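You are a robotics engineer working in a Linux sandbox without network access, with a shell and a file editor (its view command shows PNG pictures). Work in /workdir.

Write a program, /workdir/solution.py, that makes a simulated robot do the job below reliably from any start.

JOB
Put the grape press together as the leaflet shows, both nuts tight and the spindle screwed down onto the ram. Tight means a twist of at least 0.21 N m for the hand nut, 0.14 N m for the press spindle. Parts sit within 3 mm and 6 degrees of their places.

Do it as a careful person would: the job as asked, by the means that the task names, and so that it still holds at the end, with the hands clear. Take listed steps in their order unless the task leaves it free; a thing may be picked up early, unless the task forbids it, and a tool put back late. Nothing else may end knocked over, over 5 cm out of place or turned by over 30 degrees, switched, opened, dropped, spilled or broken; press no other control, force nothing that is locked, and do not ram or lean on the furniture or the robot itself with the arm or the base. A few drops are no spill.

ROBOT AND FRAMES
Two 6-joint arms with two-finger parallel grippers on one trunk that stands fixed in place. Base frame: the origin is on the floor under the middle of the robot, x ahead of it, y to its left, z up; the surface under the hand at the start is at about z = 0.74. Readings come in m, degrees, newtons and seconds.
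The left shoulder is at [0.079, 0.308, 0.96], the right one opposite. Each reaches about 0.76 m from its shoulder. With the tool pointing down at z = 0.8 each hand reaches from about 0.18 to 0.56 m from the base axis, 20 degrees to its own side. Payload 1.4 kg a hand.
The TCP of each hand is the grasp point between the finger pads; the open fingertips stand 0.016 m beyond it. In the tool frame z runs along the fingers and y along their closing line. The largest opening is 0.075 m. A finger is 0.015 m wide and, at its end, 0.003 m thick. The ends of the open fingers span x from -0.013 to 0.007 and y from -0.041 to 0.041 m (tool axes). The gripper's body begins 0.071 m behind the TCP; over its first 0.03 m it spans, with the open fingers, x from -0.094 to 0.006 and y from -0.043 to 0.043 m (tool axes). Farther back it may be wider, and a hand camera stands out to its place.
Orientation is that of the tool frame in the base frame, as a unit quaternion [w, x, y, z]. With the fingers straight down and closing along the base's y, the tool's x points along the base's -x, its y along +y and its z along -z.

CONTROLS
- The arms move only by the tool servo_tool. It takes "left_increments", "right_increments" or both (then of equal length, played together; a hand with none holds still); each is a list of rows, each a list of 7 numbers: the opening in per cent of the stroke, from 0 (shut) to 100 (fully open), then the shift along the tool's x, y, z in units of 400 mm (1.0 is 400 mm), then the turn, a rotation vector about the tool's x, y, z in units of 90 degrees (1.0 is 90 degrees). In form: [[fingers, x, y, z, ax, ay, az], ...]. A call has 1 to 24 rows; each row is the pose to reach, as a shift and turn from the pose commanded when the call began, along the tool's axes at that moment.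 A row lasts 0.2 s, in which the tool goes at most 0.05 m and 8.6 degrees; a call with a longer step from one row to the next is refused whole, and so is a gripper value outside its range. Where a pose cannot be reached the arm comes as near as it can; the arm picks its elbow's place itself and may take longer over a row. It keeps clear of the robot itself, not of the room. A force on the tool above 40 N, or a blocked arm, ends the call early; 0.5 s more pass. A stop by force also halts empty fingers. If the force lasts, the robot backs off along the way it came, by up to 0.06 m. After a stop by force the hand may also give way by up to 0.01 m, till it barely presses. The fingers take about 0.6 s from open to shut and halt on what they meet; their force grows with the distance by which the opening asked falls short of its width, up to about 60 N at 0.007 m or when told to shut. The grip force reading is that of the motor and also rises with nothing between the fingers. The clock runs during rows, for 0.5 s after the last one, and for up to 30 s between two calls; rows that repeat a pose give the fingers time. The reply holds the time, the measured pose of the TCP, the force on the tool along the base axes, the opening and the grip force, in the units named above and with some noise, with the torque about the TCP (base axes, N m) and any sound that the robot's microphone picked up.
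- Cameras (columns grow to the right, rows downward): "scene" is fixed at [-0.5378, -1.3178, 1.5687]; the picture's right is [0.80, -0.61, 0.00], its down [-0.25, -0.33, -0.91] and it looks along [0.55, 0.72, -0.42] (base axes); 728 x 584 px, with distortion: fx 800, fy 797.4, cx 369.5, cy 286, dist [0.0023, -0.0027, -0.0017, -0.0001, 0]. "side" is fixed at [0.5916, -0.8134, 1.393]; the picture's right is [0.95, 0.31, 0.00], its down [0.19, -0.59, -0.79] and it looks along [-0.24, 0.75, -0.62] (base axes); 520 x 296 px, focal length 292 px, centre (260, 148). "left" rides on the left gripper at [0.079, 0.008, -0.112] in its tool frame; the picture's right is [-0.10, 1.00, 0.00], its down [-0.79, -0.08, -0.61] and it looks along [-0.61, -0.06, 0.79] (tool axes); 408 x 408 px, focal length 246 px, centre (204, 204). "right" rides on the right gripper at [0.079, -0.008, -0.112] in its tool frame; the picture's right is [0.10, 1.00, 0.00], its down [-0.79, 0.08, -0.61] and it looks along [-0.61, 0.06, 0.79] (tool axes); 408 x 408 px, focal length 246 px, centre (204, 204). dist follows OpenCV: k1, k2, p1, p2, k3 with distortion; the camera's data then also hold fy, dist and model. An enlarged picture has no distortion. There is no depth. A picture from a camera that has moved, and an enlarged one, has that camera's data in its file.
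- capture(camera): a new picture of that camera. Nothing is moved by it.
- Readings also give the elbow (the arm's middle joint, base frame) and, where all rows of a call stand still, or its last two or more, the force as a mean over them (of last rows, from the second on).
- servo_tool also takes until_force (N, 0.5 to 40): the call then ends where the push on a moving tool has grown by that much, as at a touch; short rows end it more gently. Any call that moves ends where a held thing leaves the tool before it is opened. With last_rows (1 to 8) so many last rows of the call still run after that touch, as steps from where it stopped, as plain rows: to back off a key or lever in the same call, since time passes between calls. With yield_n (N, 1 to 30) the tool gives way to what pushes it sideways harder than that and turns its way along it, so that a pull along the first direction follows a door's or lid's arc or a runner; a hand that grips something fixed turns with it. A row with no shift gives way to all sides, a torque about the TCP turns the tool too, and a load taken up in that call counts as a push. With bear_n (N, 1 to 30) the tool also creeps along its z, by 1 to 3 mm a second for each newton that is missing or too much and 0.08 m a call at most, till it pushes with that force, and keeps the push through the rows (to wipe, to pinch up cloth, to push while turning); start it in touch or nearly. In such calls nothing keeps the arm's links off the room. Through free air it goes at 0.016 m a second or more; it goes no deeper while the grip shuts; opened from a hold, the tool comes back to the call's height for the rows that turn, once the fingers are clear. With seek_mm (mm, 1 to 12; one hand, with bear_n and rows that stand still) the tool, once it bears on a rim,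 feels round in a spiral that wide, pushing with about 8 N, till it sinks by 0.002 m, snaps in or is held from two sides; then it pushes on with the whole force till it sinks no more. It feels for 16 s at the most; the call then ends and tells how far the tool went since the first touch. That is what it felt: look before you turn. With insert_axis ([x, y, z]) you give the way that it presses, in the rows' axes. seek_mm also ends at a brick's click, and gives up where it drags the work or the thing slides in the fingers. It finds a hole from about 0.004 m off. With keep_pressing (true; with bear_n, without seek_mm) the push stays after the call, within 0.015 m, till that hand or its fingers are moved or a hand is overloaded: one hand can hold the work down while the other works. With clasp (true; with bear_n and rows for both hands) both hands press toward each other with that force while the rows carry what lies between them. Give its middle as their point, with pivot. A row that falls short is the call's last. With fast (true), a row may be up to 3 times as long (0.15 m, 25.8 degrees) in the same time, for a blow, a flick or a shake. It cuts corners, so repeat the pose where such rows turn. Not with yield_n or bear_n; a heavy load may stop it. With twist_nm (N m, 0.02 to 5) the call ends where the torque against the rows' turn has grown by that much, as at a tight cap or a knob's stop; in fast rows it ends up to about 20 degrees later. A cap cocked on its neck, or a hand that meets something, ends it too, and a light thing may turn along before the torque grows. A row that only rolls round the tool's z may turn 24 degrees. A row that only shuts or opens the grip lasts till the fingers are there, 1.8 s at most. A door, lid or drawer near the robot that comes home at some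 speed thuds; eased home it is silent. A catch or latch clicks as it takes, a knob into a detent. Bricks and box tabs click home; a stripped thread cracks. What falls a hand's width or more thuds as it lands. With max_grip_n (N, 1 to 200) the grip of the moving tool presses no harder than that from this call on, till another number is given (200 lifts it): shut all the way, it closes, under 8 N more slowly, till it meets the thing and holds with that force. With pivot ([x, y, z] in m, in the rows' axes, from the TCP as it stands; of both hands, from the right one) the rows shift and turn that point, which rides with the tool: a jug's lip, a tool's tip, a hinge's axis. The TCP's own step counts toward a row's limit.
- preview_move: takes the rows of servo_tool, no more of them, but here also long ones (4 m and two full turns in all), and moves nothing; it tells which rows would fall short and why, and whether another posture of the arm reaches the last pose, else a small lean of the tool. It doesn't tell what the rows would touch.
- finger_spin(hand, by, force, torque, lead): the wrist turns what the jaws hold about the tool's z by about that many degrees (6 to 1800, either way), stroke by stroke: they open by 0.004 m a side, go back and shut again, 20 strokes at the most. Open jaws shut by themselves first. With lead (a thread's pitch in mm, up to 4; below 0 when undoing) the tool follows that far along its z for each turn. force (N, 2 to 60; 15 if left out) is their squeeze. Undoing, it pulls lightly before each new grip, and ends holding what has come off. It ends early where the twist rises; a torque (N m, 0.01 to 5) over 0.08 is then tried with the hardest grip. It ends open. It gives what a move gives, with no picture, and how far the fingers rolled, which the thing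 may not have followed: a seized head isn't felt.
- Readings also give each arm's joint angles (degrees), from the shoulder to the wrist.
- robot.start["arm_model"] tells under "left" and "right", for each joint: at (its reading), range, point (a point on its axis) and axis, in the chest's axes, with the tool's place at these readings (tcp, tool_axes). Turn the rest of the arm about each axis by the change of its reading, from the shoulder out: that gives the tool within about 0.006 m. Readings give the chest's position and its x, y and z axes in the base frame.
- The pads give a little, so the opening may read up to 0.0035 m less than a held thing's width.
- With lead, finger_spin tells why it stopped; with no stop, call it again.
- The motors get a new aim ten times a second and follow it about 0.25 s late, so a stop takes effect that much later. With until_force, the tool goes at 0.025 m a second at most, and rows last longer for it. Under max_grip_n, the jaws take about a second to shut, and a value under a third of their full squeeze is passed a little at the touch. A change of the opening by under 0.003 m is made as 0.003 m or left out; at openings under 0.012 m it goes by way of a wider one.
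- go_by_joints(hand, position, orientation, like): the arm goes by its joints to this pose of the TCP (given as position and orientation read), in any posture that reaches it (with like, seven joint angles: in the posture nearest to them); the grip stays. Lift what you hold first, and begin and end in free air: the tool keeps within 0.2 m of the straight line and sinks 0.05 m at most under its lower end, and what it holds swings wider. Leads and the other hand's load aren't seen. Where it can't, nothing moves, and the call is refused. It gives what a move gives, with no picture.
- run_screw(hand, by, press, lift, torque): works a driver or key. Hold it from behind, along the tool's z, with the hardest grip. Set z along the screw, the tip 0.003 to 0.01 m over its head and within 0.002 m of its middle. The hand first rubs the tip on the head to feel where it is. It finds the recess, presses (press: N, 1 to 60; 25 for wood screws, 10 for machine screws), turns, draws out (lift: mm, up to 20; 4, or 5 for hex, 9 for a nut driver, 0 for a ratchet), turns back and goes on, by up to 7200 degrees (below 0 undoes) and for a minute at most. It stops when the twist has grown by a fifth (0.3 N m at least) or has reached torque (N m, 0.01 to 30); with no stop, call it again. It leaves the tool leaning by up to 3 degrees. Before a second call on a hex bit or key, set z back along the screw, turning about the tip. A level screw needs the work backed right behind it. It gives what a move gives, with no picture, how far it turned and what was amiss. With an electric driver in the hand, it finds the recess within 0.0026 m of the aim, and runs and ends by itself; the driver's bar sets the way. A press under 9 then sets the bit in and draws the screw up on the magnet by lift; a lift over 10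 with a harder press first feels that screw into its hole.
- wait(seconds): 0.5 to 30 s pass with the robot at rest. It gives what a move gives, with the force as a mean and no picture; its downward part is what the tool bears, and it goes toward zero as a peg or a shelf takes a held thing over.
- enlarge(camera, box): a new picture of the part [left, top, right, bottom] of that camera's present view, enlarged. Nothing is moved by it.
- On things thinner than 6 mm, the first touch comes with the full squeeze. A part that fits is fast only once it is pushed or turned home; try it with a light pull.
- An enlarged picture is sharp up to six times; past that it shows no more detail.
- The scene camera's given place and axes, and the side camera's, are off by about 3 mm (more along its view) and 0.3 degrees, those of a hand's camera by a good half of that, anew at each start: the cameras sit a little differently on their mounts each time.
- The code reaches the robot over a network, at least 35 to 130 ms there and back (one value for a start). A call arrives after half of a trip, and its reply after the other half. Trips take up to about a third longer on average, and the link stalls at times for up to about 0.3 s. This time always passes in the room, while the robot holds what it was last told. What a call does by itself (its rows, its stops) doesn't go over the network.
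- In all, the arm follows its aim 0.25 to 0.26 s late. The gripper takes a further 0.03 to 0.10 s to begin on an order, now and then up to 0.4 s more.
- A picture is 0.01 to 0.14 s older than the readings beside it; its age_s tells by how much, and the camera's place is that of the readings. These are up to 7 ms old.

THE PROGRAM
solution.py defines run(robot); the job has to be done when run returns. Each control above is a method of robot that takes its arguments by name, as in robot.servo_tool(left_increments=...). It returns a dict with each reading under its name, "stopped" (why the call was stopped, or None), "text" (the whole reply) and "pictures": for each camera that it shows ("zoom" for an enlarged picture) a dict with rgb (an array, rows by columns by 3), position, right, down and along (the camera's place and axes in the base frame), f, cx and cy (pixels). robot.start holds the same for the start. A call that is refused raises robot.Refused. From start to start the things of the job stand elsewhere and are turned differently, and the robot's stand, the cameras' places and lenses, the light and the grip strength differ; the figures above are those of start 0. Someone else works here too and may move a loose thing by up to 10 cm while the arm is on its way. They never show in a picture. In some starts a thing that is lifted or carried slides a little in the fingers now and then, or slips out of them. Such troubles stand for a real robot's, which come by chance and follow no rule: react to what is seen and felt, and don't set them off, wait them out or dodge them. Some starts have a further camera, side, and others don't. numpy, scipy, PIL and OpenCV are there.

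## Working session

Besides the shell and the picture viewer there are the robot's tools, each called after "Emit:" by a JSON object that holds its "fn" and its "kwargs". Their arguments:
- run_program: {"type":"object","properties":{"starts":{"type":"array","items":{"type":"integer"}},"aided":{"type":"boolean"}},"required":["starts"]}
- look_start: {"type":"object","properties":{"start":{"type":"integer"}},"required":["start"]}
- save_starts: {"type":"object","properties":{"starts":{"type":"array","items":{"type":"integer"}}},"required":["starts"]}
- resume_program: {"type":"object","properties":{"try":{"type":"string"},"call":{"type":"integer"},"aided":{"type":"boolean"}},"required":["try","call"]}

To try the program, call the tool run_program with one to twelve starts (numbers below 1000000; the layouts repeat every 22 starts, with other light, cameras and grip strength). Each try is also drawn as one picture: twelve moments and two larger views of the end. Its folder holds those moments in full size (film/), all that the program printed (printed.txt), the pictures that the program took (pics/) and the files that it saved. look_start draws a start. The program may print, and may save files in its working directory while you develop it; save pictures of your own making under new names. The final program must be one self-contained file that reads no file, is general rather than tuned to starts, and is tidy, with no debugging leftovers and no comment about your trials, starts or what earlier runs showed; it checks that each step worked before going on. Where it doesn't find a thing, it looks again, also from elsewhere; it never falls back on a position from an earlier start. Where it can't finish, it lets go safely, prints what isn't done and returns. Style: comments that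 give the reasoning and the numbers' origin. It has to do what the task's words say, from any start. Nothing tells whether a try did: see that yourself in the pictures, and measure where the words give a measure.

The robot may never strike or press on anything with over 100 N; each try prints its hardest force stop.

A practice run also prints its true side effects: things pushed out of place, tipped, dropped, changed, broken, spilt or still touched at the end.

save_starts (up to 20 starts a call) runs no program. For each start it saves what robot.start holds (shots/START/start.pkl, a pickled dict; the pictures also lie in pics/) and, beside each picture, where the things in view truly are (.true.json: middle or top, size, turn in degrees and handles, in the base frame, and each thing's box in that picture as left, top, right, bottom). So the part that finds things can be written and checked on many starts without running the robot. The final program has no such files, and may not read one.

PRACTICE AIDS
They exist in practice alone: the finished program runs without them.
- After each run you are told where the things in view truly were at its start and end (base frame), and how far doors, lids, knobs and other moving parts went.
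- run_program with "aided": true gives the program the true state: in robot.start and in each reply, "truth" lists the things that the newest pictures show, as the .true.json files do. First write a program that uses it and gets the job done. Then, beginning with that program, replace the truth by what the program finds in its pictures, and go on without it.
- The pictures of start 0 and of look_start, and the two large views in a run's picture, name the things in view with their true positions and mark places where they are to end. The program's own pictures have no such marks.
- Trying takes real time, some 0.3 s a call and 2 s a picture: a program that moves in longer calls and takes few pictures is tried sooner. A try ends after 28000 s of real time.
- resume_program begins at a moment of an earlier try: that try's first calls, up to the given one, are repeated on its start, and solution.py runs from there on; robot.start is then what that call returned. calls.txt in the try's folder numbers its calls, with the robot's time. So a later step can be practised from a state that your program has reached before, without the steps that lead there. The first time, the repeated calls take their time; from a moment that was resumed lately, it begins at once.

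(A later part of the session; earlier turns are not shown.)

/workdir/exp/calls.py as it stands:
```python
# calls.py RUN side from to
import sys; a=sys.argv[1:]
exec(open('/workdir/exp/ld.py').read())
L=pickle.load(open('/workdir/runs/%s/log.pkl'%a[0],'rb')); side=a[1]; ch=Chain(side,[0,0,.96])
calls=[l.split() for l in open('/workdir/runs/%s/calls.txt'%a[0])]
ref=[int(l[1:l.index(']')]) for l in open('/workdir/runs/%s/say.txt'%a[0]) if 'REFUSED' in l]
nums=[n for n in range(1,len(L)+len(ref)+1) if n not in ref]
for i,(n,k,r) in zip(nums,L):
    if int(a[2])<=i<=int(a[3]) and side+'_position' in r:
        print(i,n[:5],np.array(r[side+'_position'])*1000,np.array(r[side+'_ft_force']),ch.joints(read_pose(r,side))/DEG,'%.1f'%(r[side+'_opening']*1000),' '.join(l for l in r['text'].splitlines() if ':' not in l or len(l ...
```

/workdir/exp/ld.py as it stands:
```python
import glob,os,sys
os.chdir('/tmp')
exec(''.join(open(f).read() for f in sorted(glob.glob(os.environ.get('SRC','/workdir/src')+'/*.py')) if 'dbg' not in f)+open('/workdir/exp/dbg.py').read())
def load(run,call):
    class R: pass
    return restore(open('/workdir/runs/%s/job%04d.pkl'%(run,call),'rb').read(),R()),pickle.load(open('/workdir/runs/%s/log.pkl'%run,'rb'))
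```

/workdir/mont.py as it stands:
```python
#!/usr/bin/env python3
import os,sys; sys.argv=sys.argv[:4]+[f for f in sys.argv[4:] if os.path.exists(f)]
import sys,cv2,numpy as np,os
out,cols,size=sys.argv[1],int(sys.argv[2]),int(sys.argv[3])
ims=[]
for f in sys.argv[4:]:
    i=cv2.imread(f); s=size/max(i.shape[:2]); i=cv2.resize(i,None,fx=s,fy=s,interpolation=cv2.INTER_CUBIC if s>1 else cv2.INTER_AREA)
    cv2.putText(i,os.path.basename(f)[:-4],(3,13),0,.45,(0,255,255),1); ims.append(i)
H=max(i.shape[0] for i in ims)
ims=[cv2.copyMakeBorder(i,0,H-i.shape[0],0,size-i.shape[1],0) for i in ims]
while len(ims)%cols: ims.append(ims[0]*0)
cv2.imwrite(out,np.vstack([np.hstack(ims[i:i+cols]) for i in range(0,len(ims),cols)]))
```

Emit:
{"fn": "run_program", "kwargs": {"starts": [47,48,50,51,53,56,57,58,60,67,68,77], "aided": true}}

```text
start 47: the program ran to its end; ended at 2052 s after 1203 calls; force stops 0; side effects: none; picture: runs/039_start47/film.png
truly, at the start (base frame, m): press pan middle [0.501, 0.13, 0.825], turned -90.0 degrees; strainer dish middle [0.386, 0.334, 0.748], turned -80.0 degrees; basket half middle [0.631, 0.351, 0.782], turned 114.0 degrees; basket half middle [0.637, 0.526, 0.782], turned -143.0 degrees; brass staple middle [0.631, 0.231, 0.759], turned -98.0 degrees; spacer tube middle [0.343, 0.497, 0.812], turned -113.0 degrees; brass staple middle [0.584, -0.328, 0.759], turned 93.0 degrees; spacer tube middle [0.407, 0.47, 0.812], turned -113.0 degrees; press ram middle [0.49, -0.07, 0.79], turned -92.0 degrees; crossbar middle [0.333, 0.095, 0.751], turned 74.0 degrees; hand nut middle [0.364, -0.175, 0.749], turned 170.0 degrees; hand nut middle [0.312, -0.104, 0.749], turned -55.0 degrees; press spindle middle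 [0.552, -0.195, 0.781], turned 35.0 degrees; spacer holder middle [0.375, 0.483, 0.765], turned -113.0 degrees
truly, at the end (base frame, m): press pan middle [0.501, 0.13, 0.825], turned -90.0 degrees; strainer dish middle [0.515, 0.13, 0.761], turned -144.0 degrees; basket half middle [0.514, 0.161, 0.795], turned 90.0 degrees; basket half middle [0.515, 0.098, 0.795], turned -90.0 degrees; brass staple middle [0.59, 0.13, 0.828], turned -86.0 degrees; spacer tube middle [0.515, 0.23, 0.809], turned -159.0 degrees; brass staple middle [0.439, 0.13, 0.828], turned 94.0 degrees; spacer tube middle [0.516, 0.03, 0.809], turned -173.0 degrees; press ram middle [0.514, 0.131, 0.806], turned -131.0 degrees; crossbar middle [0.515, 0.131, 0.877], turned -90.0 degrees; hand nut middle [0.515, 0.23, 0.897], turned -163.0 degrees; hand nut middle [0.515, 0.03, 0.897], turned -55.0 degrees; press spindle middle [0.515, 0.131, 0.897], turned -150.0 degrees; spacer holder middle [0.375, 0.483, 0.765], turned -113.0 degrees
T101 the basket half isn't seen where it should be
T392 the left arm was stopped: stopped in row 12 (left hand): the held thing left the tool; the commanded pose is now the measured one
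T548 the crossbar isn't seen where it should be
T556 the crossbar isn't seen where it should be
The press is put together, with the nuts and the spindle tight.
269 MB calls 1203 real 3117 cpu 507 sim 2052

start 48: the program ran to its end; ended at 1849 s after 1096 calls; force stops 0; side effects: none; picture: runs/039_start48/film.png
truly, at the start (base frame, m): press pan middle [0.357, 0.02, 0.825], turned -108.0 degrees; strainer dish middle [0.324, 0.305, 0.748], turned -84.0 degrees; basket half middle [0.539, 0.243, 0.782], turned 87.0 degrees; basket half middle [0.59, 0.38, 0.782], turned 93.0 degrees; brass staple middle [0.526, 0.157, 0.759], turned 179.0 degrees; spacer tube middle [0.31, 0.445, 0.812], turned -78.0 degrees; brass staple middle [0.52, -0.02, 0.759], turned -127.0 degrees; spacer tube middle [0.378, 0.46, 0.812], turned -78.0 degrees; press ram middle [0.414, -0.223, 0.79], turned -75.0 degrees; crossbar middle [0.415, -0.429, 0.751], turned 101.0 degrees; hand nut middle [0.63, -0.288, 0.749], turned 136.0 degrees; hand nut middle [0.284, -0.296, 0.749], turned -114.0 degrees; press spindle middle [0.64, 0.043, 0.757], turned 91.0 degrees; spacer holder middle [0.344, 0.452, 0.765], turned -78.0 degrees; press parts holder middle [0.545, -0.22, 0.76], turned -90.0 degrees
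truly, at the end (base frame, m): press pan middle [0.356, 0.02, 0.825], turned -108.0 degrees; strainer dish middle [0.369, 0.015, 0.761], turned -83.0 degrees; basket half middle [0.38, 0.048, 0.795], turned 71.0 degrees; basket half middle [0.36, -0.014, 0.795], turned -108.0 degrees; brass staple middle [0.443, -0.007, 0.828], turned -107.0 degrees; spacer tube middle [0.4, 0.112, 0.809], turned -143.0 degrees; brass staple middle [0.296, 0.04, 0.828], turned -106.0 degrees; spacer tube middle [0.34, -0.079, 0.809], turned -128.0 degrees; press ram middle [0.37, 0.015, 0.806], turned -62.0 degrees; crossbar middle [0.37, 0.016, 0.877], turned -107.0 degrees; hand nut middle [0.34, -0.079, 0.897], turned 166.0 degrees; hand nut middle [0.4, 0.111, 0.897], turned -99.0 degrees; press spindle middle [0.37, 0.016, 0.897], turned 43.0 degrees; spacer holder middle [0.344, 0.452, 0.765], turned -78.0 degrees
The press is put together, with the nuts and the spindle tight.
330 MB calls 1096 real 2622 cpu 295 sim 1849

start 50: the program ran to its end; ended at 2149 s after 1332 calls; force stops 0; side effects: none; picture: runs/039_start50/film.png
truly, at the start (base frame, m): press pan middle [0.479, 0.235, 0.825], turned -86.0 degrees; strainer dish middle [0.307, 0.454, 0.748], turned 169.0 degrees; basket half middle [0.566, 0.623, 0.782], turned 127.0 degrees; basket half middle [0.547, 0.455, 0.782], turned 85.0 degrees; brass staple middle [0.373, -0.256, 0.759], turned -19.0 degrees; spacer tube middle [0.289, 0.565, 0.812], turned -88.0 degrees; brass staple middle [0.498, -0.237, 0.759], turned -116.0 degrees; spacer tube middle [0.359, 0.568, 0.812], turned -88.0 degrees; press ram middle [0.382, -0.017, 0.79], turned 81.0 degrees; crossbar middle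 [0.269, -0.09, 0.751], turned -86.0 degrees; hand nut middle [0.435, -0.155, 0.749], turned -55.0 degrees; hand nut middle [0.495, 0.023, 0.749], turned 30.0 degrees; press spindle middle [0.575, -0.209, 0.781], turned -126.0 degrees; spacer holder middle [0.324, 0.567, 0.765], turned -88.0 degrees
truly, at the end (base frame, m): press pan middle [0.478, 0.235, 0.825], turned -86.0 degrees; strainer dish middle [0.493, 0.237, 0.761], turned 56.0 degrees; basket half middle [0.489, 0.269, 0.795], turned 94.0 degrees; basket half middle [0.495, 0.205, 0.795], turned -85.0 degrees; brass staple middle [0.568, 0.242, 0.828], turned -84.0 degrees; spacer tube middle [0.5, 0.137, 0.809], turned -129.0 degrees; brass staple middle [0.415, 0.231, 0.828], turned -82.0 degrees; spacer tube middle [0.485, 0.336, 0.809], turned -108.0 degrees; press ram middle [0.494, 0.236, 0.806], turned 45.0 degrees; crossbar middle [0.492, 0.237, 0.877], turned -86.0 degrees; hand nut middle [0.485, 0.336, 0.897], turned -34.0 degrees; hand nut middle [0.5, 0.137, 0.897], turned 20.0 degrees; press spindle middle [0.492, 0.237, 0.897], turned 87.0 degrees; spacer holder middle [0.323, 0.567, 0.765], turned -88.0 degrees
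T471 something holds the left arm up
The press is put together, with the nuts and the spindle tight.
322 MB calls 1332 real 2857 cpu 319 sim 2149

start 51: the program ran to its end; ended at 1785 s after 1086 calls; force stops 0; side effects: none; picture: runs/039_start51/film.png
truly, at the start (base frame, m): press pan middle [0.341, 0.064, 0.825], turned 9.0 degrees; strainer dish middle [0.274, 0.295, 0.748], turned -171.0 degrees; basket half middle [0.46, 0.282, 0.782], turned -112.0 degrees; basket half middle [0.274, 0.531, 0.782], turned -91.0 degrees; brass staple middle [0.537, -0.021, 0.759], turned 38.0 degrees; spacer tube middle [0.255, 0.416, 0.812], turned -97.0 degrees; brass staple middle [0.409, -0.343, 0.759], turned 150.0 degrees; spacer tube middle [0.324, 0.407, 0.812], turned -97.0 degrees; press ram middle [0.387, -0.181, 0.79], turned 106.0 degrees; crossbar middle [0.251, -0.251, 0.751], turned -71.0 degrees; hand nut middle [0.352, -0.391, 0.749], turned 44.0 degrees; hand nut middle [0.395, -0.464, 0.749], turned 103.0 degrees; press spindle middle [0.56, -0.283, 0.757], turned -130.0 degrees; press parts holder middle [0.495, -0.22, 0.76], turned -90.0 degrees; spacer holder middle [0.289, 0.412, 0.765], turned -97.0 degrees; press leaflet middle [0.694, 0.103, 0.873], turned -85.0 degrees
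truly, at the end (base frame, m): press pan middle [0.341, 0.064, 0.825], turned 9.0 degrees; strainer dish middle [0.34, 0.079, 0.761], turned -27.0 degrees; basket half middle [0.308, 0.073, 0.795], turned -172.0 degrees; basket half middle [0.371, 0.084, 0.795], turned 8.0 degrees; brass staple middle [0.33, 0.155, 0.828], turned 15.0 degrees; spacer tube middle [0.24, 0.064, 0.809], turned -165.0 degrees; brass staple middle [0.349, 0.003, 0.828], turned -164.0 degrees; spacer tube middle [0.438, 0.094, 0.809], turned -166.0 degrees; press ram middle [0.339, 0.077, 0.806], turned 112.0 degrees; crossbar middle [0.338, 0.079, 0.877], turned 9.0 degrees; hand nut middle [0.24, 0.063, 0.897], turned -110.0 degrees; hand nut middle [0.438, 0.093, 0.897], turned 142.0 degrees; press spindle middle [0.338, 0.079, 0.897], turned 115.0 degrees; spacer holder middle [0.289, 0.412, 0.765], turned -97.0 degrees
The press is put together, with the nuts and the spindle tight.
293 MB calls 1086 real 2472 cpu 255 sim 1785

start 53: the program ran to its end; ended at 1879 s after 1152 calls; force stops 0; side effects: none; picture: runs/039_start53/film.png
truly, at the start (base frame, m): press pan middle [0.489, 0.253, 0.825], turned 0.0 degrees; strainer dish middle [0.285, 0.413, 0.748], turned 74.0 degrees; basket half middle [0.487, 0.407, 0.782], turned 91.0 degrees; basket half middle [0.502, 0.596, 0.782], turned -12.0 degrees; brass staple middle [0.6, -0.143, 0.759], turned -27.0 degrees; spacer tube middle [0.306, 0.565, 0.812], turned -88.0 degrees; brass staple middle [0.46, 0.039, 0.759], turned 18.0 degrees; spacer tube middle [0.376, 0.568, 0.812], turned -88.0 degrees; press ram middle [0.41, -0.1, 0.79], turned 50.0 degrees; crossbar middle [0.314, 0.149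, 0.751], turned -90.0 degrees; hand nut middle [0.286, -0.285, 0.749], turned 141.0 degrees; hand nut middle [0.532, 0.088, 0.749], turned -2.0 degrees; press spindle middle [0.618, 0.092, 0.757], turned 129.0 degrees; spacer holder middle [0.341, 0.566, 0.765], turned -88.0 degrees; press parts holder middle [0.545, -0.07, 0.76], turned -90.0 degrees
truly, at the end (base frame, m): press pan middle [0.489, 0.253, 0.825], turned 0.0 degrees; strainer dish middle [0.489, 0.266, 0.761], turned -80.0 degrees; basket half middle [0.522, 0.266, 0.795], turned 0.0 degrees; basket half middle [0.456, 0.267, 0.795], turned 180.0 degrees; brass staple middle [0.488, 0.342, 0.828], turned 178.0 degrees; spacer tube middle [0.588, 0.266, 0.809], turned -130.0 degrees; brass staple middle [0.488, 0.19, 0.828], turned 178.0 degrees; spacer tube middle [0.389, 0.267, 0.809], turned -98.0 degrees; press ram middle [0.487, 0.267, 0.806], turned 83.0 degrees; crossbar middle [0.488, 0.268, 0.877], turned 0.0 degrees; hand nut middle [0.389, 0.268, 0.897], turned 173.0 degrees; hand nut middle [0.589, 0.266, 0.897], turned -37.0 degrees; press spindle middle [0.488, 0.268, 0.897], turned -15.0 degrees; spacer holder middle [0.341, 0.566, 0.765], turned -88.0 degrees
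T526 the left arm was stopped: stopped in row 3 (left hand): the held thing left the tool; the commanded pose is now the measured one
The press is put together, with the nuts and the spindle tight.
314 MB calls 1152 real 2691 cpu 306 sim 1879

start 56: the program ran to its end; ended at 1874 s after 1132 calls; force stops 0; side effects: none; picture: runs/039_start56/film.png
truly, at the start (base frame, m): press pan middle [0.41, 0.132, 0.825], turned 8.0 degrees; strainer dish middle [0.228, 0.376, 0.748], turned -171.0 degrees; basket half middle [0.431, 0.327, 0.782], turned 73.0 degrees; basket half middle [0.466, 0.502, 0.782], turned -16.0 degrees; brass staple middle [0.306, -0.229, 0.759], turned 18.0 degrees; spacer tube middle [0.207, 0.546, 0.812], turned -70.0 degrees; brass staple middle [0.275, -0.199, 0.759], turned 179.0 degrees; spacer tube middle [0.273, 0.571, 0.812], turned -70.0 degrees; press ram middle [0.371, -0.342, 0.79], turned 178.0 degrees; crossbar middle [0.204, -0.186, 0.751], turned 98.0 degrees; hand nut middle [0.208, 0.123, 0.749], turned 71.0 degrees; hand nut middle [0.369, -0.169, 0.749], turned 158.0 degrees; press spindle middle [0.553, -0.106, 0.757], turned 113.0 degrees; spacer holder middle [0.24, 0.559, 0.765], turned -70.0 degrees; press parts holder middle [0.445, -0.12, 0.76], turned -90.0 degrees
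truly, at the end (base frame, m): press pan middle [0.41, 0.132, 0.825], turned 8.0 degrees; strainer dish middle [0.407, 0.147, 0.761], turned -98.0 degrees; basket half middle [0.439, 0.151, 0.795], turned 7.0 degrees; basket half middle [0.376, 0.144, 0.795], turned -172.0 degrees; brass staple middle [0.397, 0.224, 0.828], turned 2.0 degrees; spacer tube middle [0.506, 0.16, 0.809], turned -180.0 degrees; brass staple middle [0.418, 0.072, 0.828], turned -178.0 degrees; spacer tube middle [0.309, 0.134, 0.809], turned -150.0 degrees; press ram middle [0.409, 0.147, 0.806], turned -128.0 degrees; crossbar middle [0.407, 0.147, 0.877], turned 8.0 degrees; hand nut middle [0.309, 0.133, 0.897], turned -70.0 degrees; hand nut middle [0.507, 0.16, 0.897], turned -177.0 degrees; press spindle middle [0.407, 0.147, 0.897], turned 37.0 degrees; spacer holder middle [0.24, 0.559, 0.765], turned -70.0 degrees
T481 the left arm was stopped: out of reach
The press is put together, with the nuts and the spindle tight.
309 MB calls 1132 real 2653 cpu 333 sim 1874

start 57: the program ran to its end; ended at 1837 s after 1098 calls; force stops 0; side effects: none; picture: runs/039_start57/film.png
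truly, at the start (base frame, m): press pan middle [0.443, 0.024, 0.825], turned -172.0 degrees; strainer dish middle [0.321, 0.235, 0.748], turned 69.0 degrees; basket half middle [0.527, 0.27, 0.782], turned 81.0 degrees; basket half middle [0.56, 0.397, 0.782], turned -110.0 degrees; brass staple middle [0.254, -0.091, 0.759], turned 149.0 degrees; spacer tube middle [0.284, 0.4, 0.812], turned -115.0 degrees; brass staple middle [0.598, -0.144, 0.759], turned -42.0 degrees; spacer tube middle [0.347, 0.37, 0.812], turned -115.0 degrees; press ram middle [0.377, -0.29, 0.79], turned 1.0 degrees; crossbar middle [0.281, -0.336, 0.751], turned -96.0 degrees; hand nut middle [0.326, -0.154, 0.749], turned -137.0 degrees; hand nut middle [0.358, -0.472, 0.749], turned -141.0 degrees; press spindle middle [0.71, -0.389, 0.757], turned -32.0 degrees; spacer holder middle [0.315, 0.385, 0.765], turned -115.0 degrees; press parts holder middle [0.545, -0.27, 0.76], turned -90.0 degrees
truly, at the end (base frame, m): press pan middle [0.443, 0.024, 0.825], turned -172.0 degrees; strainer dish middle [0.445, 0.01, 0.761], turned 155.0 degrees; basket half middle [0.476, 0.014, 0.795], turned 8.0 degrees; basket half middle [0.412, 0.006, 0.795], turned -172.0 degrees; brass staple middle [0.456, -0.066, 0.828], turned -175.0 degrees; spacer tube middle [0.543, 0.024, 0.809], turned -125.0 degrees; brass staple middle [0.434, 0.086, 0.828], turned 3.0 degrees; spacer tube middle [0.345, -0.003, 0.809], turned -158.0 degrees; press ram middle [0.446, 0.009, 0.806], turned 36.0 degrees; crossbar middle [0.444, 0.011, 0.877], turned -172.0 degrees; hand nut middle [0.346, -0.003, 0.897], turned -101.0 degrees; hand nut middle [0.544, 0.023, 0.897], turned -82.0 degrees; press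 spindle middle [0.444, 0.011, 0.897], turned 53.0 degrees; spacer holder middle [0.315, 0.385, 0.765], turned -115.0 degrees
T603 the fingers didn't shut on the nut as they should
The press is put together, with the nuts and the spindle tight.
296 MB calls 1098 real 2520 cpu 258 sim 1837

start 58: the program ran to its end; ended at 2073 s after 1232 calls; force stops 0; side effects: none; picture: runs/039_start58/film.png
truly, at the start (base frame, m): press pan middle [0.427, -0.103, 0.825], turned -1.0 degrees; strainer dish middle [0.37, 0.15, 0.748], turned 110.0 degrees; basket half middle [0.639, 0.151, 0.782], turned -177.0 degrees; basket half middle [0.659, 0.356, 0.782], turned -102.0 degrees; brass staple middle [0.461, -0.471, 0.759], turned -134.0 degrees; spacer tube middle [0.367, 0.306, 0.812], turned -114.0 degrees; brass staple middle [0.286, -0.24, 0.759], turned 161.0 degrees; spacer tube middle [0.431, 0.277, 0.812], turned -114.0 degrees; press ram middle [0.452, -0.3, 0.79], turned -175.0 degrees; crossbar middle [0.357, -0.376, 0.751], turned -92.0 degrees; hand nut middle [0.684, -0.344, 0.749], turned -8.0 degrees; hand nut middle [0.65, -0.534, 0.749], turned 92.0 degrees; press spindle middle [0.67, -0.06, 0.757], turned -16.0 degrees; spacer holder middle [0.399, 0.292, 0.765], turned -114.0 degrees; press parts holder middle [0.595, -0.32, 0.76], turned -90.0 degrees
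truly, at the end (base frame, m): press pan middle [0.426, -0.103, 0.825], turned -1.0 degrees; strainer dish middle [0.427, -0.088, 0.761], turned -98.0 degrees; basket half middle [0.393, -0.088, 0.795], turned 179.0 degrees; basket half middle [0.459, -0.09, 0.795], turned -1.0 degrees; brass staple middle [0.428, -0.012, 0.828], turned -4.0 degrees; spacer tube middle [0.526, -0.09, 0.809], turned -145.0 degrees; brass staple middle [0.426, -0.166, 0.828], turned 176.0 degrees; spacer tube middle [0.327, -0.088, 0.809], turned -161.0 degrees; press ram middle [0.427, -0.087, 0.806], turned 170.0 degrees; crossbar middle [0.426, -0.088, 0.877], turned 179.0 degrees; hand nut middle [0.527, -0.09, 0.897], turned 35.0 degrees; hand nut middle [0.327, -0.087, 0.897], turned 91.0 degrees; press spindle middle [0.426, -0.088, 0.897], turned -16.0 degrees; spacer holder middle [0.399, 0.292, 0.765], turned -114.0 degrees
T125 the left arm was stopped: stopped in row 11 (left hand): the held thing left the tool; the commanded pose is now the measured one
T641 the right arm was stopped: stopped in row 6 (right hand): the held thing left the tool; the commanded pose is now the measured one
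The press is put together, with the nuts and the spindle tight.
320 MB calls 1232 real 2931 cpu 429 sim 2072

start 60: the program ran to its end; ended at 1940 s after 1173 calls; force stops 0; side effects: none; picture: runs/039_start60/film.png
truly, at the start (base frame, m): press pan middle [0.473, 0.052, 0.825], turned -11.0 degrees; strainer dish middle [0.273, 0.288, 0.748], turned -103.0 degrees; basket half middle [0.474, 0.242, 0.782], turned 81.0 degrees; basket half middle [0.458, 0.448, 0.782], turned -146.0 degrees; brass staple middle [0.345, -0.439, 0.759], turned 25.0 degrees; spacer tube middle [0.237, 0.438, 0.812], turned -101.0 degrees; brass staple middle [0.225, -0.326, 0.759], turned 14.0 degrees; spacer tube middle [0.305, 0.424, 0.812], turned -101.0 degrees; press ram middle [0.374, -0.164, 0.79], turned 100.0 degrees; crossbar middle [0.219, -0.117, 0.751], turned 100.0 degrees; hand nut middle [0.615, -0.132, 0.749], turned 146.0 degrees; hand nut middle [0.401, -0.347, 0.749], turned -108.0 degrees; press spindle middle [0.322, -0.336, 0.757], turned 42.0 degrees; spacer holder middle [0.271, 0.431, 0.765], turned -101.0 degrees; press parts holder middle [0.495, -0.22, 0.76], turned -90.0 degrees
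truly, at the end (base frame, m): press pan middle [0.473, 0.052, 0.825], turned -11.0 degrees; strainer dish middle [0.476, 0.066, 0.761], turned 85.0 degrees; basket half middle [0.507, 0.06, 0.795], turned -12.0 degrees; basket half middle [0.443, 0.072, 0.795], turned 168.0 degrees; brass staple middle [0.491, 0.14, 0.828], turned 172.0 degrees; spacer tube middle [0.573, 0.046, 0.809], turned -143.0 degrees; brass staple middle [0.461, -0.009, 0.828], turned -9.0 degrees; spacer tube middle [0.378, 0.085, 0.809], turned -158.0 degrees; press ram middle [0.476, 0.066, 0.806], turned 133.0 degrees; crossbar middle [0.474, 0.067, 0.877], turned 169.0 degrees; hand nut middle [0.377, 0.085, 0.897], turned 135.0 degrees; hand nut middle [0.573, 0.046, 0.897], turned 1.0 degrees; press spindle middle [0.474, 0.067, 0.897], turned -6.0 degrees; spacer holder middle [0.271, 0.431, 0.765], turned -101.0 degrees
The press is put together, with the nuts and the spindle tight.
293 MB calls 1173 real 2665 cpu 305 sim 1940

start 67: the program ran to its end; ended at 1725 s after 1068 calls; force stops 0; side effects: none; picture: runs/039_start67/film.png
truly, at the start (base frame, m): press pan middle [0.413, 0.193, 0.825], turned -80.0 degrees; strainer dish middle [0.3, 0.421, 0.748], turned -88.0 degrees; basket half middle [0.476, 0.407, 0.782], turned 89.0 degrees; basket half middle [0.525, 0.531, 0.782], turned -124.0 degrees; brass staple middle [0.418, -0.121, 0.759], turned 179.0 degrees; spacer tube middle [0.286, 0.615, 0.812], turned -112.0 degrees; brass staple middle [0.232, -0.048, 0.759], turned -56.0 degrees; spacer tube middle [0.351, 0.589, 0.812], turned -112.0 degrees; press ram middle [0.363, -0.043, 0.79], turned 86.0 degrees; crossbar middle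 [0.418, -0.293, 0.751], turned 107.0 degrees; hand nut middle [0.62, -0.066, 0.749], turned 60.0 degrees; hand nut middle [0.655, 0.079, 0.749], turned -88.0 degrees; press spindle middle [0.559, -0.228, 0.757], turned 77.0 degrees; spacer holder middle [0.319, 0.602, 0.765], turned -112.0 degrees; press parts holder middle [0.545, -0.07, 0.76], turned -90.0 degrees
truly, at the end (base frame, m): press pan middle [0.413, 0.193, 0.825], turned -80.0 degrees; strainer dish middle [0.427, 0.196, 0.761], turned 23.0 degrees; basket half middle [0.42, 0.227, 0.795], turned 99.0 degrees; basket half middle [0.433, 0.165, 0.795], turned -80.0 degrees; brass staple middle [0.5, 0.208, 0.828], turned -75.0 degrees; spacer tube middle [0.443, 0.097, 0.809], turned -148.0 degrees; brass staple middle [0.35, 0.183, 0.828], turned -74.0 degrees; spacer tube middle [0.41, 0.293, 0.809], turned -163.0 degrees; press ram middle [0.427, 0.194, 0.806], turned 110.0 degrees; crossbar middle [0.426, 0.195, 0.877], turned 100.0 degrees; hand nut middle [0.444, 0.097, 0.897], turned 74.0 degrees; hand nut middle [0.409, 0.294, 0.897], turned -81.0 degrees; press spindle middle [0.426, 0.195, 0.897], turned 115.0 degrees; spacer holder middle [0.319, 0.602, 0.765], turned -112.0 degrees
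T886 the spindle isn't seen where it should be
The press is put together, with the nuts and the spindle tight.
314 MB calls 1068 real 2360 cpu 233 sim 1725

start 68: the program ran to its end; ended at 1528 s after 459 calls; force stops 0; side effects: none; picture: runs/039_start68/film.png
truly, at the start (base frame, m): press pan middle [0.551, 0.171, 0.825], turned 174.0 degrees; strainer dish middle [0.402, 0.399, 0.748], turned 86.0 degrees; basket half middle [0.608, 0.452, 0.782], turned -78.0 degrees; basket half middle [0.661, 0.584, 0.782], turned 94.0 degrees; brass staple middle [0.702, -0.055, 0.759], turned -62.0 degrees; spacer tube middle [0.372, 0.582, 0.812], turned -111.0 degrees; brass staple middle [0.596, -0.228, 0.746], turned 170.0 degrees; spacer tube middle [0.437, 0.557, 0.812], turned -111.0 degrees; press ram middle [0.444, -0.02, 0.79], turned -171.0 degrees; crossbar middle [0.327, 0.0, 0.751], turned -100.0 degrees; hand nut middle [0.673, -0.044, 0.749], turned 150.0 degrees; hand nut middle [0.371, -0.207, 0.749], turned 53.0 degrees; press spindle middle [0.451, -0.245, 0.757], turned -140.0 degrees; spacer holder middle [0.404, 0.569, 0.765], turned -111.0 degrees
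truly, at the end (base frame, m): press pan middle [0.551, 0.171, 0.825], turned 174.0 degrees; strainer dish middle [0.55, 0.156, 0.761], turned 67.0 degrees; basket half middle [0.518, 0.161, 0.795], turned 175.0 degrees; basket half middle [0.582, 0.153, 0.795], turned -5.0 degrees; brass staple middle [0.715, -0.036, 0.746], turned -98.0 degrees; spacer tube middle [0.372, 0.582, 0.812], turned -111.0 degrees; brass staple middle [0.508, -0.082, 0.759], turned -179.0 degrees; spacer tube middle [0.437, 0.557, 0.812], turned -111.0 degrees; press ram middle [0.444, -0.02, 0.79], turned -171.0 degrees; crossbar middle [0.327, 0.0, 0.751], turned -100.0 degrees; hand nut middle [0.673, -0.044, 0.749], turned 150.0 degrees; hand nut middle [0.371, -0.207, 0.749], turned 53.0 degrees; press spindle middle [0.451, -0.245, 0.757], turned -140.0 degrees; spacer holder middle [0.404, 0.569, 0.765], turned -111.0 degrees
T99 the basket half isn't seen where it should be
T279 the fingers didn't shut on the staple as they should
T343 the staple isn't seen where it should be
T381 the staple isn't seen where it should be
T387 no staple can be brought to its place
T392 no staple can be brought to its place
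T397 no staple can be brought to its place
T402 no staple can be brought to its place
T414 no staple can be brought to its place
T422 no staple can be brought to its place
T427 no staple can be brought to its place
T432 no staple can be brought to its place
T444 no staple can be brought to its place
T452 no staple can be brought to its place
T457 no staple can be brought to its place
Not done: staple, staple, ram, spacer tube, spacer tube, crossbar, nut, nut, spindle; no staple can be brought to its place.
287 MB calls 459 real 2944 cpu 1195 sim 1528

start 77: the program ran to its end; ended at 1858 s after 1099 calls; force stops 0; side effects: none; picture: runs/039_start77/film.png
truly, at the start (base frame, m): press pan middle [0.388, 0.111, 0.825], turned -79.0 degrees; strainer dish middle [0.285, 0.343, 0.748], turned 153.0 degrees; basket half middle [0.514, 0.311, 0.782], turned 81.0 degrees; basket half middle [0.462, 0.549, 0.782], turned -156.0 degrees; brass staple middle [0.509, -0.352, 0.759], turned 6.0 degrees; spacer tube middle [0.276, 0.491, 0.812], turned -86.0 degrees; brass staple middle [0.553, -0.13, 0.759], turned -43.0 degrees; spacer tube middle [0.346, 0.496, 0.812], turned -86.0 degrees; press ram middle [0.396, -0.133, 0.79], turned -10.0 degrees; crossbar middle [0.247, -0.228, 0.751], turned -66.0 degrees; hand nut middle [0.349, -0.229, 0.749], turned -10.0 degrees; hand nut middle [0.411, -0.23, 0.749], turned 93.0 degrees; press spindle middle [0.327, -0.41, 0.757], turned 38.0 degrees; press parts holder middle [0.495, -0.17, 0.76], turned -90.0 degrees
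truly, at the end (base frame, m): press pan middle [0.388, 0.111, 0.825], turned -79.0 degrees; strainer dish middle [0.401, 0.114, 0.761], turned 135.0 degrees; basket half middle [0.395, 0.146, 0.795], turned 101.0 degrees; basket half middle [0.407, 0.082, 0.795], turned -79.0 degrees; brass staple middle [0.477, 0.127, 0.828], turned 102.0 degrees; spacer tube middle [0.382, 0.212, 0.809], turned -118.0 degrees; brass staple middle [0.326, 0.1, 0.828], turned -78.0 degrees; spacer tube middle [0.42, 0.016, 0.809], turned -105.0 degrees; press ram middle [0.402, 0.113, 0.806], turned 16.0 degrees; crossbar middle [0.401, 0.114, 0.877], turned -79.0 degrees; hand nut middle [0.382, 0.212, 0.897], turned -3.0 degrees; hand nut middle [0.421, 0.016, 0.897], turned 87.0 degrees; press spindle middle [0.401, 0.114, 0.897], turned 56.0 degrees; spacer holder middle [0.311, 0.494, 0.765], turned -86.0 degrees
T482 the left arm was stopped: stopped in row 11 (left hand): the held thing left the tool; the commanded pose is now the measured one
The press is put together, with the nuts and the spindle tight.
312 MB calls 1099 real 2625 cpu 273 sim 1858
```

```bash
cd /workdir && cat exp/seat.py && python3 exp/seat.py 039_start{47,48,50,51,53,56,57,58,60,67,77} 038_start{44,45,46,49,52,54,59,61,62,63} 2>&1 | cut -c1-220
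```

```text
# seat.py RUN... : true offsets (mm, pan frame) of the dish/halves/ram over time, from the aided truth
import sys,pickle,numpy as np
for run in sys.argv[1:]:
    try: st,ev=pickle.load(open('/workdir/runs/%s/events.pkl'%run,'rb'))
    except Exception: continue
    pan=None; hist={}
    for e in ev:
        T=e['truth']
        for t in T:
            if t['name']=='press pan':
                a=np.radians(t['yaw']); R=np.array([[np.cos(a),-np.sin(a)],[np.sin(a),np.cos(a)]]); pan=np.array(t['centre'][:2])+R@[0,0.014],R,t['yaw']
        if pan is None: continue
        for t in T:
            o=pan[1].T@(np.array(t['centre'][:2])-pan[0])*1000; z=t['centre'][2]; k=None
            if t['name']=='strainer dish' and abs(z-.761)<.002 and np.hypot(*o)<15: k='dish'
            if t['name']=='press ram' and abs(z-.806)<.003 and np.hypot(*o)<15: k='ram'
            if t['name']=='basket half' and abs(z-.795)<.0012 and np.hypot(*o)<45: k='half+' if o[0]>0 else 'half-'; o[0]-=32*np.sign(o[0]); o=np.r_[o,(t['yaw']-pan[2]+90)%180-90]
            if k: hist.setdefault(k,[]).append((e['call'],o))
    print(run,' | '.join('%s[%d] %s'%(k,h[-1][0],' '.join('%.1f'%x for x in h[-1][1])) for k,h in hist.items()))
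    if len(sys.argv)==2:
        for k,h in hist.items():
            last=None; o=[]
            for c,v in h:
                if last is None or np.abs(v-last)[:2].max()>1.15: o.append('[%d] %s'%(c,' '.join('%.1f'%x for x in v))); last=v
            print(k,' '.join(o))
039_start47 dish[1198] 0.0 0.0 | half-[1198] 1.0 -1.0 0.0 | half+[1198] 0.0 -0.0 0.0 | ram[1198] -1.0 -1.0
039_start48 dish[1092] 0.7 -0.1 | half-[1092] -2.0 0.2 -1.0 | half+[1092] -0.9 0.3 0.0 | ram[1092] 0.4 0.9
039_start50 dish[1327] -0.9 1.1 | half+[1327] -0.9 0.9 1.0 | half-[1327] -1.1 -0.7 0.0 | ram[1327] 0.1 2.0
039_start51 dish[1081] 1.4 1.0 | half+[1081] 0.8 1.1 -1.0 | half-[1081] 0.8 0.1 -1.0 | ram[1081] 0.1 -0.8
039_start53 dish[1147] 0.0 -1.0 | half+[1147] 1.0 -1.0 0.0 | half-[1147] -1.0 0.0 0.0 | ram[1147] -2.0 0.0
039_start56 dish[1128] -0.9 1.3 | half+[1128] -0.6 0.8 -1.0 | half-[1128] 0.0 2.6 0.0 | ram[1128] 1.1 1.0
039_start57 dish[1093] -0.0 0.1 | half-[1093] 0.7 0.5 0.0 | half+[1093] 1.2 -0.5 0.0 | ram[1093] -0.9 1.3
039_start58 dish[1227] 0.7 1.0 | half+[1227] 0.8 -0.4 0.0 | half-[1227] -1.3 0.4 0.0 | ram[1227] 0.7 2.0
039_start60 dish[1167] 0.3 0.3 | half+[1167] -0.2 0.3 -1.0 | half-[1167] -1.3 -0.1 -1.0 | ram[1167] 0.3 0.3
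039_start67 dish[1064] -0.5 0.3 | half+[1064] -1.0 0.8 0.0 | half-[1064] -0.3 -1.2 -1.0 | ram[1064] 1.4 -0.0
039_start77 dish[1094] -0.5 -0.7 | half+[1094] 0.1 -0.9 0.0 | half-[1094] -1.0 -0.5 0.0 | ram[1094] 0.7 0.1
038_start44 dish[1131] 0.8 0.1 | half-[1131] -0.2 -1.8 1.0 | half+[1131] -1.1 -0.3 0.0 | ram[1131] -0.3 1.0
038_start45 dish[1050] 0.3 -0.9 | half+[1050] -0.3 -1.3 0.0 | half-[1050] -1.3 -1.0 0.0 | ram[1050] 1.3 -1.0
038_start46 dish[1336] -0.5 0.0 | half-[1336] -0.5 -1.3 1.0 | half+[1336] 0.6 1.5 1.0 | ram[1336] 1.5 0.2
038_start49 dish[1434] -1.4 -0.5 | half+[1434] -0.7 0.3 -1.0 | half-[1434] -1.6 1.7 0.0 | ram[1434] -1.4 -0.5
038_start52 dish[1197] -2.0 -0.0 | half-[1197] -1.0 -1.0 0.0 | half+[1197] -1.0 -1.0 0.0 | ram[1197] -1.0 -0.0
038_start54 dish[1171] -0.0 1.5 | half-[1171] -0.0 1.2 0.0 | half+[1171] 0.5 -0.1 1.0 | ram[1171] 1.7 -1.1
038_start59 dish[1141] 0.1 0.4 | half-[1141] 0.2 1.4 0.0 | half+[1141] 0.8 -1.1 0.0 | ram[1141] 0.1 0.4
038_start61 dish[1516] -0.0 0.0 | half+[1516] 0.1 0.8 0.0 | half-[1516] -0.2 -0.7 -1.0 | ram[1516] 0.0 1.0
038_start62 dish[1181] -0.3 -0.1 | half-[1181] -0.9 -2.0 -1.0 | half+[1181] 0.3 -1.3 -1.0 | ram[1181] -0.5 2.1
038_start63 dish[1353] -0.5 -0.0 | half-[1353] -1.5 -1.2 0.0 | half+[1353] 0.6 -0.9 1.0 | ram[1353] 1.6 -1.9
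```

```bash
cd /workdir && grep -n "GOAL staple" runs/039_start68/say.txt | head -3; awk '/GOAL staple/{f=1} f' runs/039_start68/say.txt | cut -c1-210 | head -90
```

```text
153:[255] GOAL staple
166:[281] GOAL staple
200:[344] GOAL staple
[255] GOAL staple
[255] SURVEY missing []
[255] PICK left staple at [702.  -51.6 758.6] cost 7.3 t=401
[258]    travel 3 (0.8 1.5 -1.2|0.0 0.2 0.3)
[260]   study stap ok 1.00/0.90/0.89 d0.6, z:stap ok 1.00/1.00/0.87 d1.0 tilt0
[262]    settle (1.4 -1.3 4.0|-0.3 -0.6 -0.6) 1 (-0.5 -0.8 0.1|-0.1 0.1 -0.2)
[264]   study stap ok 1.00/0.98/0.85 d0.2, z:stap ok 1.00/0.96/0.85 d0.1 tilt0
[264]    settle (-0.2 -1.6 0.5|-0.0 0.1 0.1) 0 (-0.2 -1.6 0.5|-0.0 0.1 0.1)
[273]    creep [-18.1  23.1  12.8] 9 lag -0.1 (0.7 0.6 -0.4|-0.0 0.0 0.0)
[275]    settle (-0.7 -0.6 0.4|0.0 -0.0 -0.0) 2 (0.7 0.0 0.5|-0.2 -0.0 -0.0)
[279] LOSE staple [698.2 -59.3 758.5]
[279] TROUBLE the fingers didn't shut on the staple as they should
[281] SURVEY missing ['staple']
[281] GOAL staple
[286]    travel 5 (1.0 -1.2 2.1|0.6 -0.7 -0.2)
[288]    travel 2 (0.3 -0.1 -0.8|-0.1 0.2 -0.9)
[290]   fallen staple 59s (721, -45, 753, 60) (720, -45, 755, 63) (721, -45, 753, 58) true (715, -36, 746, 90) (596, -228, 746, 90)
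[292]    travel 2 (-0.4 -1.3 0.7|-0.6 0.1 1.0)
[294]    travel 2 (1.3 0.3 0.1|-0.0 0.1 -0.0)
[296]   fallen staple 65s (719, -39, 753, 58) (722, -47, 751, 75) (724, -43, 749, 64) true (715, -36, 746, 90) (596, -228, 746, 90)
[297]   confirm staple True 1.00/0.96/0.99 z 0.97/0.99 e0.95 [710. -40. 746.] tilt 90 [-4.8 -3.9 -0. ] 
[297] SURVEY missing []
[299]    travel 2 (0.9 -0.9 2.8|0.8 -0.4 0.4)
[299] PICK right staple at [ 588.7 -232.1  746.1] cost 0.6 t=572
[301]    travel 2 (3.2 -1.3 3.6|-0.5 -1.1 0.1)
[303]   study stap ok 1.00/0.86/0.99 d0.5, z:stap ok 1.00/0.88/0.99 d0.6 tilt90
[304]    settle (1.0 0.1 2.3|0.3 -0.2 -0.1) 0 (1.0 0.1 2.3|0.3 -0.2 -0.1)
[306]   study stap ok 1.00/0.92/0.99 d0.3, z:stap ok 1.00/0.86/0.99 d0.4 tilt90
[306]    settle (1.0 0.2 1.2|0.4 -0.1 -0.1) 0 (1.0 0.2 1.2|0.4 -0.1 -0.1)
[313]    settle (3.7 0.8 2.7|0.2 -1.1 -0.2) 6 (0.2 0.9 0.5|-0.0 -0.2 0.2)
[318]   study stap ok 0.87/0.98/0.99 d1.2, z:stap ok 0.87/0.96/0.99 d0.3 tilt90
[318]  held (-11.9 0.2 20.9|155.2 -0.2 90.4) open 31.1 tilt 30
[318] PUT right staple None [ 395. -100.  740.] t=595
[324]    travel 6 (-1.7 -0.9 0.3|-0.3 0.2 0.2)
[326]   study stap ok 0.87/0.93/0.99 d0.2, z:stap ok 0.87/0.93/0.99 d0.2 miss(-0.1 1.2 23.4|0.9 -0.4 0.3)
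[327]    settle (3.2 -0.0 3.0|0.2 -0.9 0.2) 0 (3.2 -0.0 3.0|0.2 -0.9 0.2)
[329]   study stap ok 0.87/0.93/0.99 d0.1, z:stap ok 0.87/0.96/0.99 d0.1 miss(3.5 2.2 22.4|1.4 -0.8 -0.3)
[331]    settle (3.3 0.8 2.9|0.3 -0.7 0.0) 1 (1.4 0.6 0.6|0.1 -0.2 -0.1)
[333]   study stap ok 0.87/0.92/0.99 d0.1, z:stap ok 0.87/0.92/0.99 d0.2 miss(3.3 0.9 5.5|0.4 -0.3 0.1)
[334]    settle (3.0 -1.0 0.4|0.2 -0.5 -0.1) 1 (0.9 -0.1 0.6|-0.0 0.0 -0.1)
[336]    creep [0.  0.  4.8] 2 lag -1.0 (-0.7 -0.1 -1.0|-0.1 0.2 0.1)
[338]   study stap ok 0.87/0.97/0.99 d0.1, z:stap ok 0.87/0.94/0.99 d0.1 miss(1.0 1.0 1.3|0.1 -0.2 -0.1)
[339]    settle (1.2 0.3 -0.1|0.0 -0.2 0.1) 1 (-0.3 -0.5 0.3|0.0 0.1 0.1)
[342] LOSE staple [395.2 -99.6 759.5]
[343]   study stap GONE 1.00/0.40/0.46 d0.0 miss(-0.0 -0.5 0.9|-0.0 0.1 -0.0)
[343] TROUBLE the staple isn't seen where it should be
[344] SURVEY missing ['staple']
[344] GOAL staple
[345]    travel 1 (-0.9 -0.1 0.9|0.3 -0.5 0.0)
[347]   fallen staple 17s (443, 6, 779, 136) (469, -46, 764, 50) true (715, -36, 746, 90) (391, -121, 746, 90)
[348]   confirm staple True 1.00/0.91/0.97 z 0.93/0.99 e0.89 [ 382. -124.  746.] tilt 90 [-8.7 -3.2  0. ] 
[348] SURVEY missing []
[348] PICK right staple at [ 381.9 -124.4  747.3] cost 1.6 t=643
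[349]    travel 1 (-1.2 0.5 -0.9|-0.3 0.3 0.1)
[351]   study stap ok 0.97/1.00/0.98 d1.8, z:stap ok 0.97/0.94/0.94 d0.2 tilt90
[352]    settle (0.1 -1.0 0.1|0.1 0.3 -0.2) 0 (0.1 -1.0 0.1|0.1 0.3 -0.2)
[354]   study stap ok 0.97/1.00/0.97 d0.1, z:stap ok 0.97/0.97/0.94 d0.2 tilt90
[354]    settle (-0.2 -0.1 0.1|-0.1 0.4 -0.1) 0 (-0.2 -0.1 0.1|-0.1 0.4 -0.1)
[356]    settle (0.8 -0.7 0.7|0.1 -0.2 -0.2) 1 (-0.1 -0.1 -0.7|-0.2 -0.1 0.1)
[360]   study stap ok 0.62/0.90/0.98 d1.0, z:stap ok 0.62/0.94/0.98 d0.4 tilt90
[360]  held (-1.1 0.1 -0.0|-0.1 2.1 -0.0) open 30.8 tilt 50
[360] PUT right staple None [ 500. -135.  740.] t=681
[365]    travel 5 (0.0 1.5 -0.7|-0.3 -0.6 0.5)
[367]   study stap ok 0.86/1.00/0.99 d1.2, z:stap ok 0.62/1.00/0.98 d0.5 miss(-0.2 -3.1 32.3|-1.1 0.3 0.5)
[368]    settle (-0.4 -0.4 0.3|0.2 0.3 -0.4) 0 (-0.4 -0.4 0.3|0.2 0.3 -0.4)
[370]   study stap ok 0.84/1.00/0.99 d0.7, z:stap ok 0.65/1.00/0.98 d0.4 miss(-0.7 -0.4 23.6|-0.5 0.4 0.4)
[371]    settle (2.0 -0.9 1.7|0.3 -0.4 -0.2) 0 (2.0 -0.9 1.7|0.3 -0.4 -0.2)
[373]   study stap ok 0.84/1.00/0.99 d0.5, z:stap ok 0.72/1.00/0.99 d0.5 miss(1.9 -0.3 3.8|-1.5 -0.4 -0.1)
[375]    creep [0.  0.  4.8] 2 lag 2.1 (1.5 -0.7 2.1|-0.2 -0.3 -0.1)
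[377]   study stap ok 0.67/0.98/0.99 d0.1, z:stap ok 0.72/1.00/0.99 d0.3 miss(-0.0 0.3 2.1|-0.6 -0.0 -0.2)
[380] LOSE staple [ 500.  -135.4  760.5]
[381]   study stap GONE 1.00/0.05/0.04 d0.0 miss(-0.0 0.2 1.9|-0.6 -0.0 -0.1)
[381] TROUBLE the staple isn't seen where it should be
[382] SURVEY missing ['staple']
[382] GOAL staple
[384]    travel 2 (0.8 1.6 0.3|-0.1 -0.3 -0.1)
[386]   fallen staple 18s (469, -24, 772, 68) (476, -28, 765, 59) (467, -26, 773, 68) true (715, -36, 746, 90) (508, -82, 759, 180)
[387]   confirm staple True 1.00/0.94/0.93 z 0.94/0.98 e0.91 [500. -86. 759.] tilt 180 [-7.8 -4.4  0.2] 
[387] SURVEY missing []
[387] LOSE staple [710.1 -42.7 744.4]
[387] TROUBLE no staple can be brought to its place
[388] SURVEY missing ['staple']
[388] GOAL staple
[389]    travel 1 (1.2 2.8 1.5|0.2 -0.6 0.4)
[391]   fallen staple 31s (720, -48, 754, 59) (717, -48, 755, 59) (713, -48, 753, 122) true (715, -36, 746, 90) (508, -82, 759, 180)
[392]   confirm staple True 1.00/0.92/0.99 z 0.96/0.99 e0.94 [709. -44. 746.] tilt 90 [-5.7 -7.9 -0.2] 
[392] SURVEY missing []
[392] LOSE staple [711.4 -43.1 743.5]
[392] TROUBLE no staple can be brought to its place
[393] SURVEY missing ['staple']
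```

```bash
cd /workdir && python3 exp/calls.py 039_start68 left 262 279 2>&1 | cut -c1-200; python3 exp/calls.py 039_start68 right 334 343 2>&1 | cut -c1-200;  python3 exp/calls.py 039_start68 right 373 381 2>&1 | cut -c1-200; python3 mont.py mine/m.png 3 520 runs/039_start68/ov0263.jpg runs/039_start68/ov0264.jpg runs/039_start68/ov0337.jpg runs/039_start68/ov0338.jpg runs/039_start68/ov0376.jpg runs/039_start68/ov0377.jpg
```

```text
262 go_by [677.9 -24.5 798.3] [-0.2 -0.5  0.2] [-24.2  71.7  59.  -15.1  25.   44.6] 35.0 
265 go_by [679.  -27.8 799.7] [-1.4  1.5  0.7] [-24.5  72.1  57.9 -14.8  24.7  44.3] 35.0 
266 go_by [680.6 -28.4 788.7] [-2.8  0.8  1.3] [-24.6  74.1  56.  -14.5  24.2  44.1] 35.0 
267 go_by [683.9 -31.7 793.4] [-2.7  1.2  0.4] [-24.7  74.8  53.4 -12.5  24.3  43.9] 35.0 
268 go_by [686.2 -34.3 791.8] [-3.1  2.   0.6] [-24.8  76.   51.4 -12.1  24.4  44. ] 35.0 
269 go_by [688.  -37.8 789.8] [-3.4  1.6  1.5] [-25.   77.4  48.9 -10.8  24.2  44. ] 35.0 
270 go_by [689.5 -39.9 790. ] [-3.   1.1  0. ] [-25.2  78.1  47.6 -10.4  24.   43.9] 35.0 
271 go_by [691.8 -42.3 788.3] [-2.9  1.7  0.7] [-25.4  79.5  44.7  -8.6  23.6  43.8] 35.0 
272 go_by [694.2 -46.  787.6] [-1.3 -0.1  1. ] [-25.5  81.1  41.8  -7.7  23.6  43.6] 35.0 
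273 go_by [696.5 -47.8 785.5] [-0.9 -0.2  0.2] [-25.6  82.8  38.8  -6.4  23.6  43.7] 35.0 
274 go_by [696.4 -47.5 784.6] [ 3.7 -2.  -1.5] [-25.6  82.7  39.4  -7.   23.5  43.7] 35.0 
275 go_by [695.1 -48.4 785.3] [-3.3  0.6  0. ] [-25.7  82.4  39.6  -6.6  23.4  43.8] 35.0 
276 servo [696.9 -49.1 790.2] [ 0.2  0.4 -0.3] [-25.7  82.4  38.6  -5.9  23.5  43.9] 0.0 
277 go_by [697.  -48.8 789.7] [0.  0.9 0. ] [-25.7  82.5  38.6  -6.   23.5  43.7] 0.0 
278 servo [697.1 -48.6 789.8] [-0.5 -0.7  0.2] [-25.7  82.4  38.6  -6.   23.5  43.7] 26.9 
279 servo [677.7 -25.2 799.9] [ 2.7 -1.8 -1.6] [-24.3  71.5  58.6 -14.4  24.8  44.3] 26.9 
334 go_by [ 395.1 -104.3  791.5] [-0.3  0.2  0.4] [ 18.2  28.8 147.8 -51.5 -35.8 -26.8] 31.1 
335 go_by [ 394.4 -104.5  787.5] [-2.4 -0.4  0.6] [ 18.2  29.7 147.8 -52.1 -35.7 -26.8] 31.1 
336 go_by [ 395.3 -104.5  786.3] [-0.3 -0.4  1. ] [ 18.2  30.1 147.5 -52.3 -35.8 -26.9] 31.1 
339 go_by [ 396.6 -103.5  786.3] [ 0.2  0.1 -1. ] [ 18.3  30.3 147.3 -52.3 -35.6 -26.9] 31.1 
340 servo [ 397.  -103.6  786.5] [-0.4  0.1  1.2] [ 18.3  30.3 147.1 -52.1 -35.8 -27.2] 43.0 
341 servo [ 385.8 -127.5  804.1] [ 0.9  0.9 -0.4] [ 14.2  23.4 151.6 -48.6 -39.1 -30.3] 43.0 
374 go_by [ 502.8 -135.3  784.9] [ 1.4  0.9 -1.1] [  3.9  54.   86.2  35.  -36.6  91.4] 30.8 
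375 go_by [ 505.  -136.7  787.1] [ 2.3  0.1 -0.8] [  3.7  53.6  86.3  34.7 -36.4  91.7] 30.8 
378 servo [ 504.7 -136.5  786.9] [-0.3  0.2  0.2] [  3.8  53.5  86.4  34.5 -36.3  91.7] 42.8 
379 servo [ 504.2 -154.8  809.9] [-0.5 -0.5 -0.9] [  1.5  50.8  85.4  40.1 -36.3  88.3] 42.8 
```

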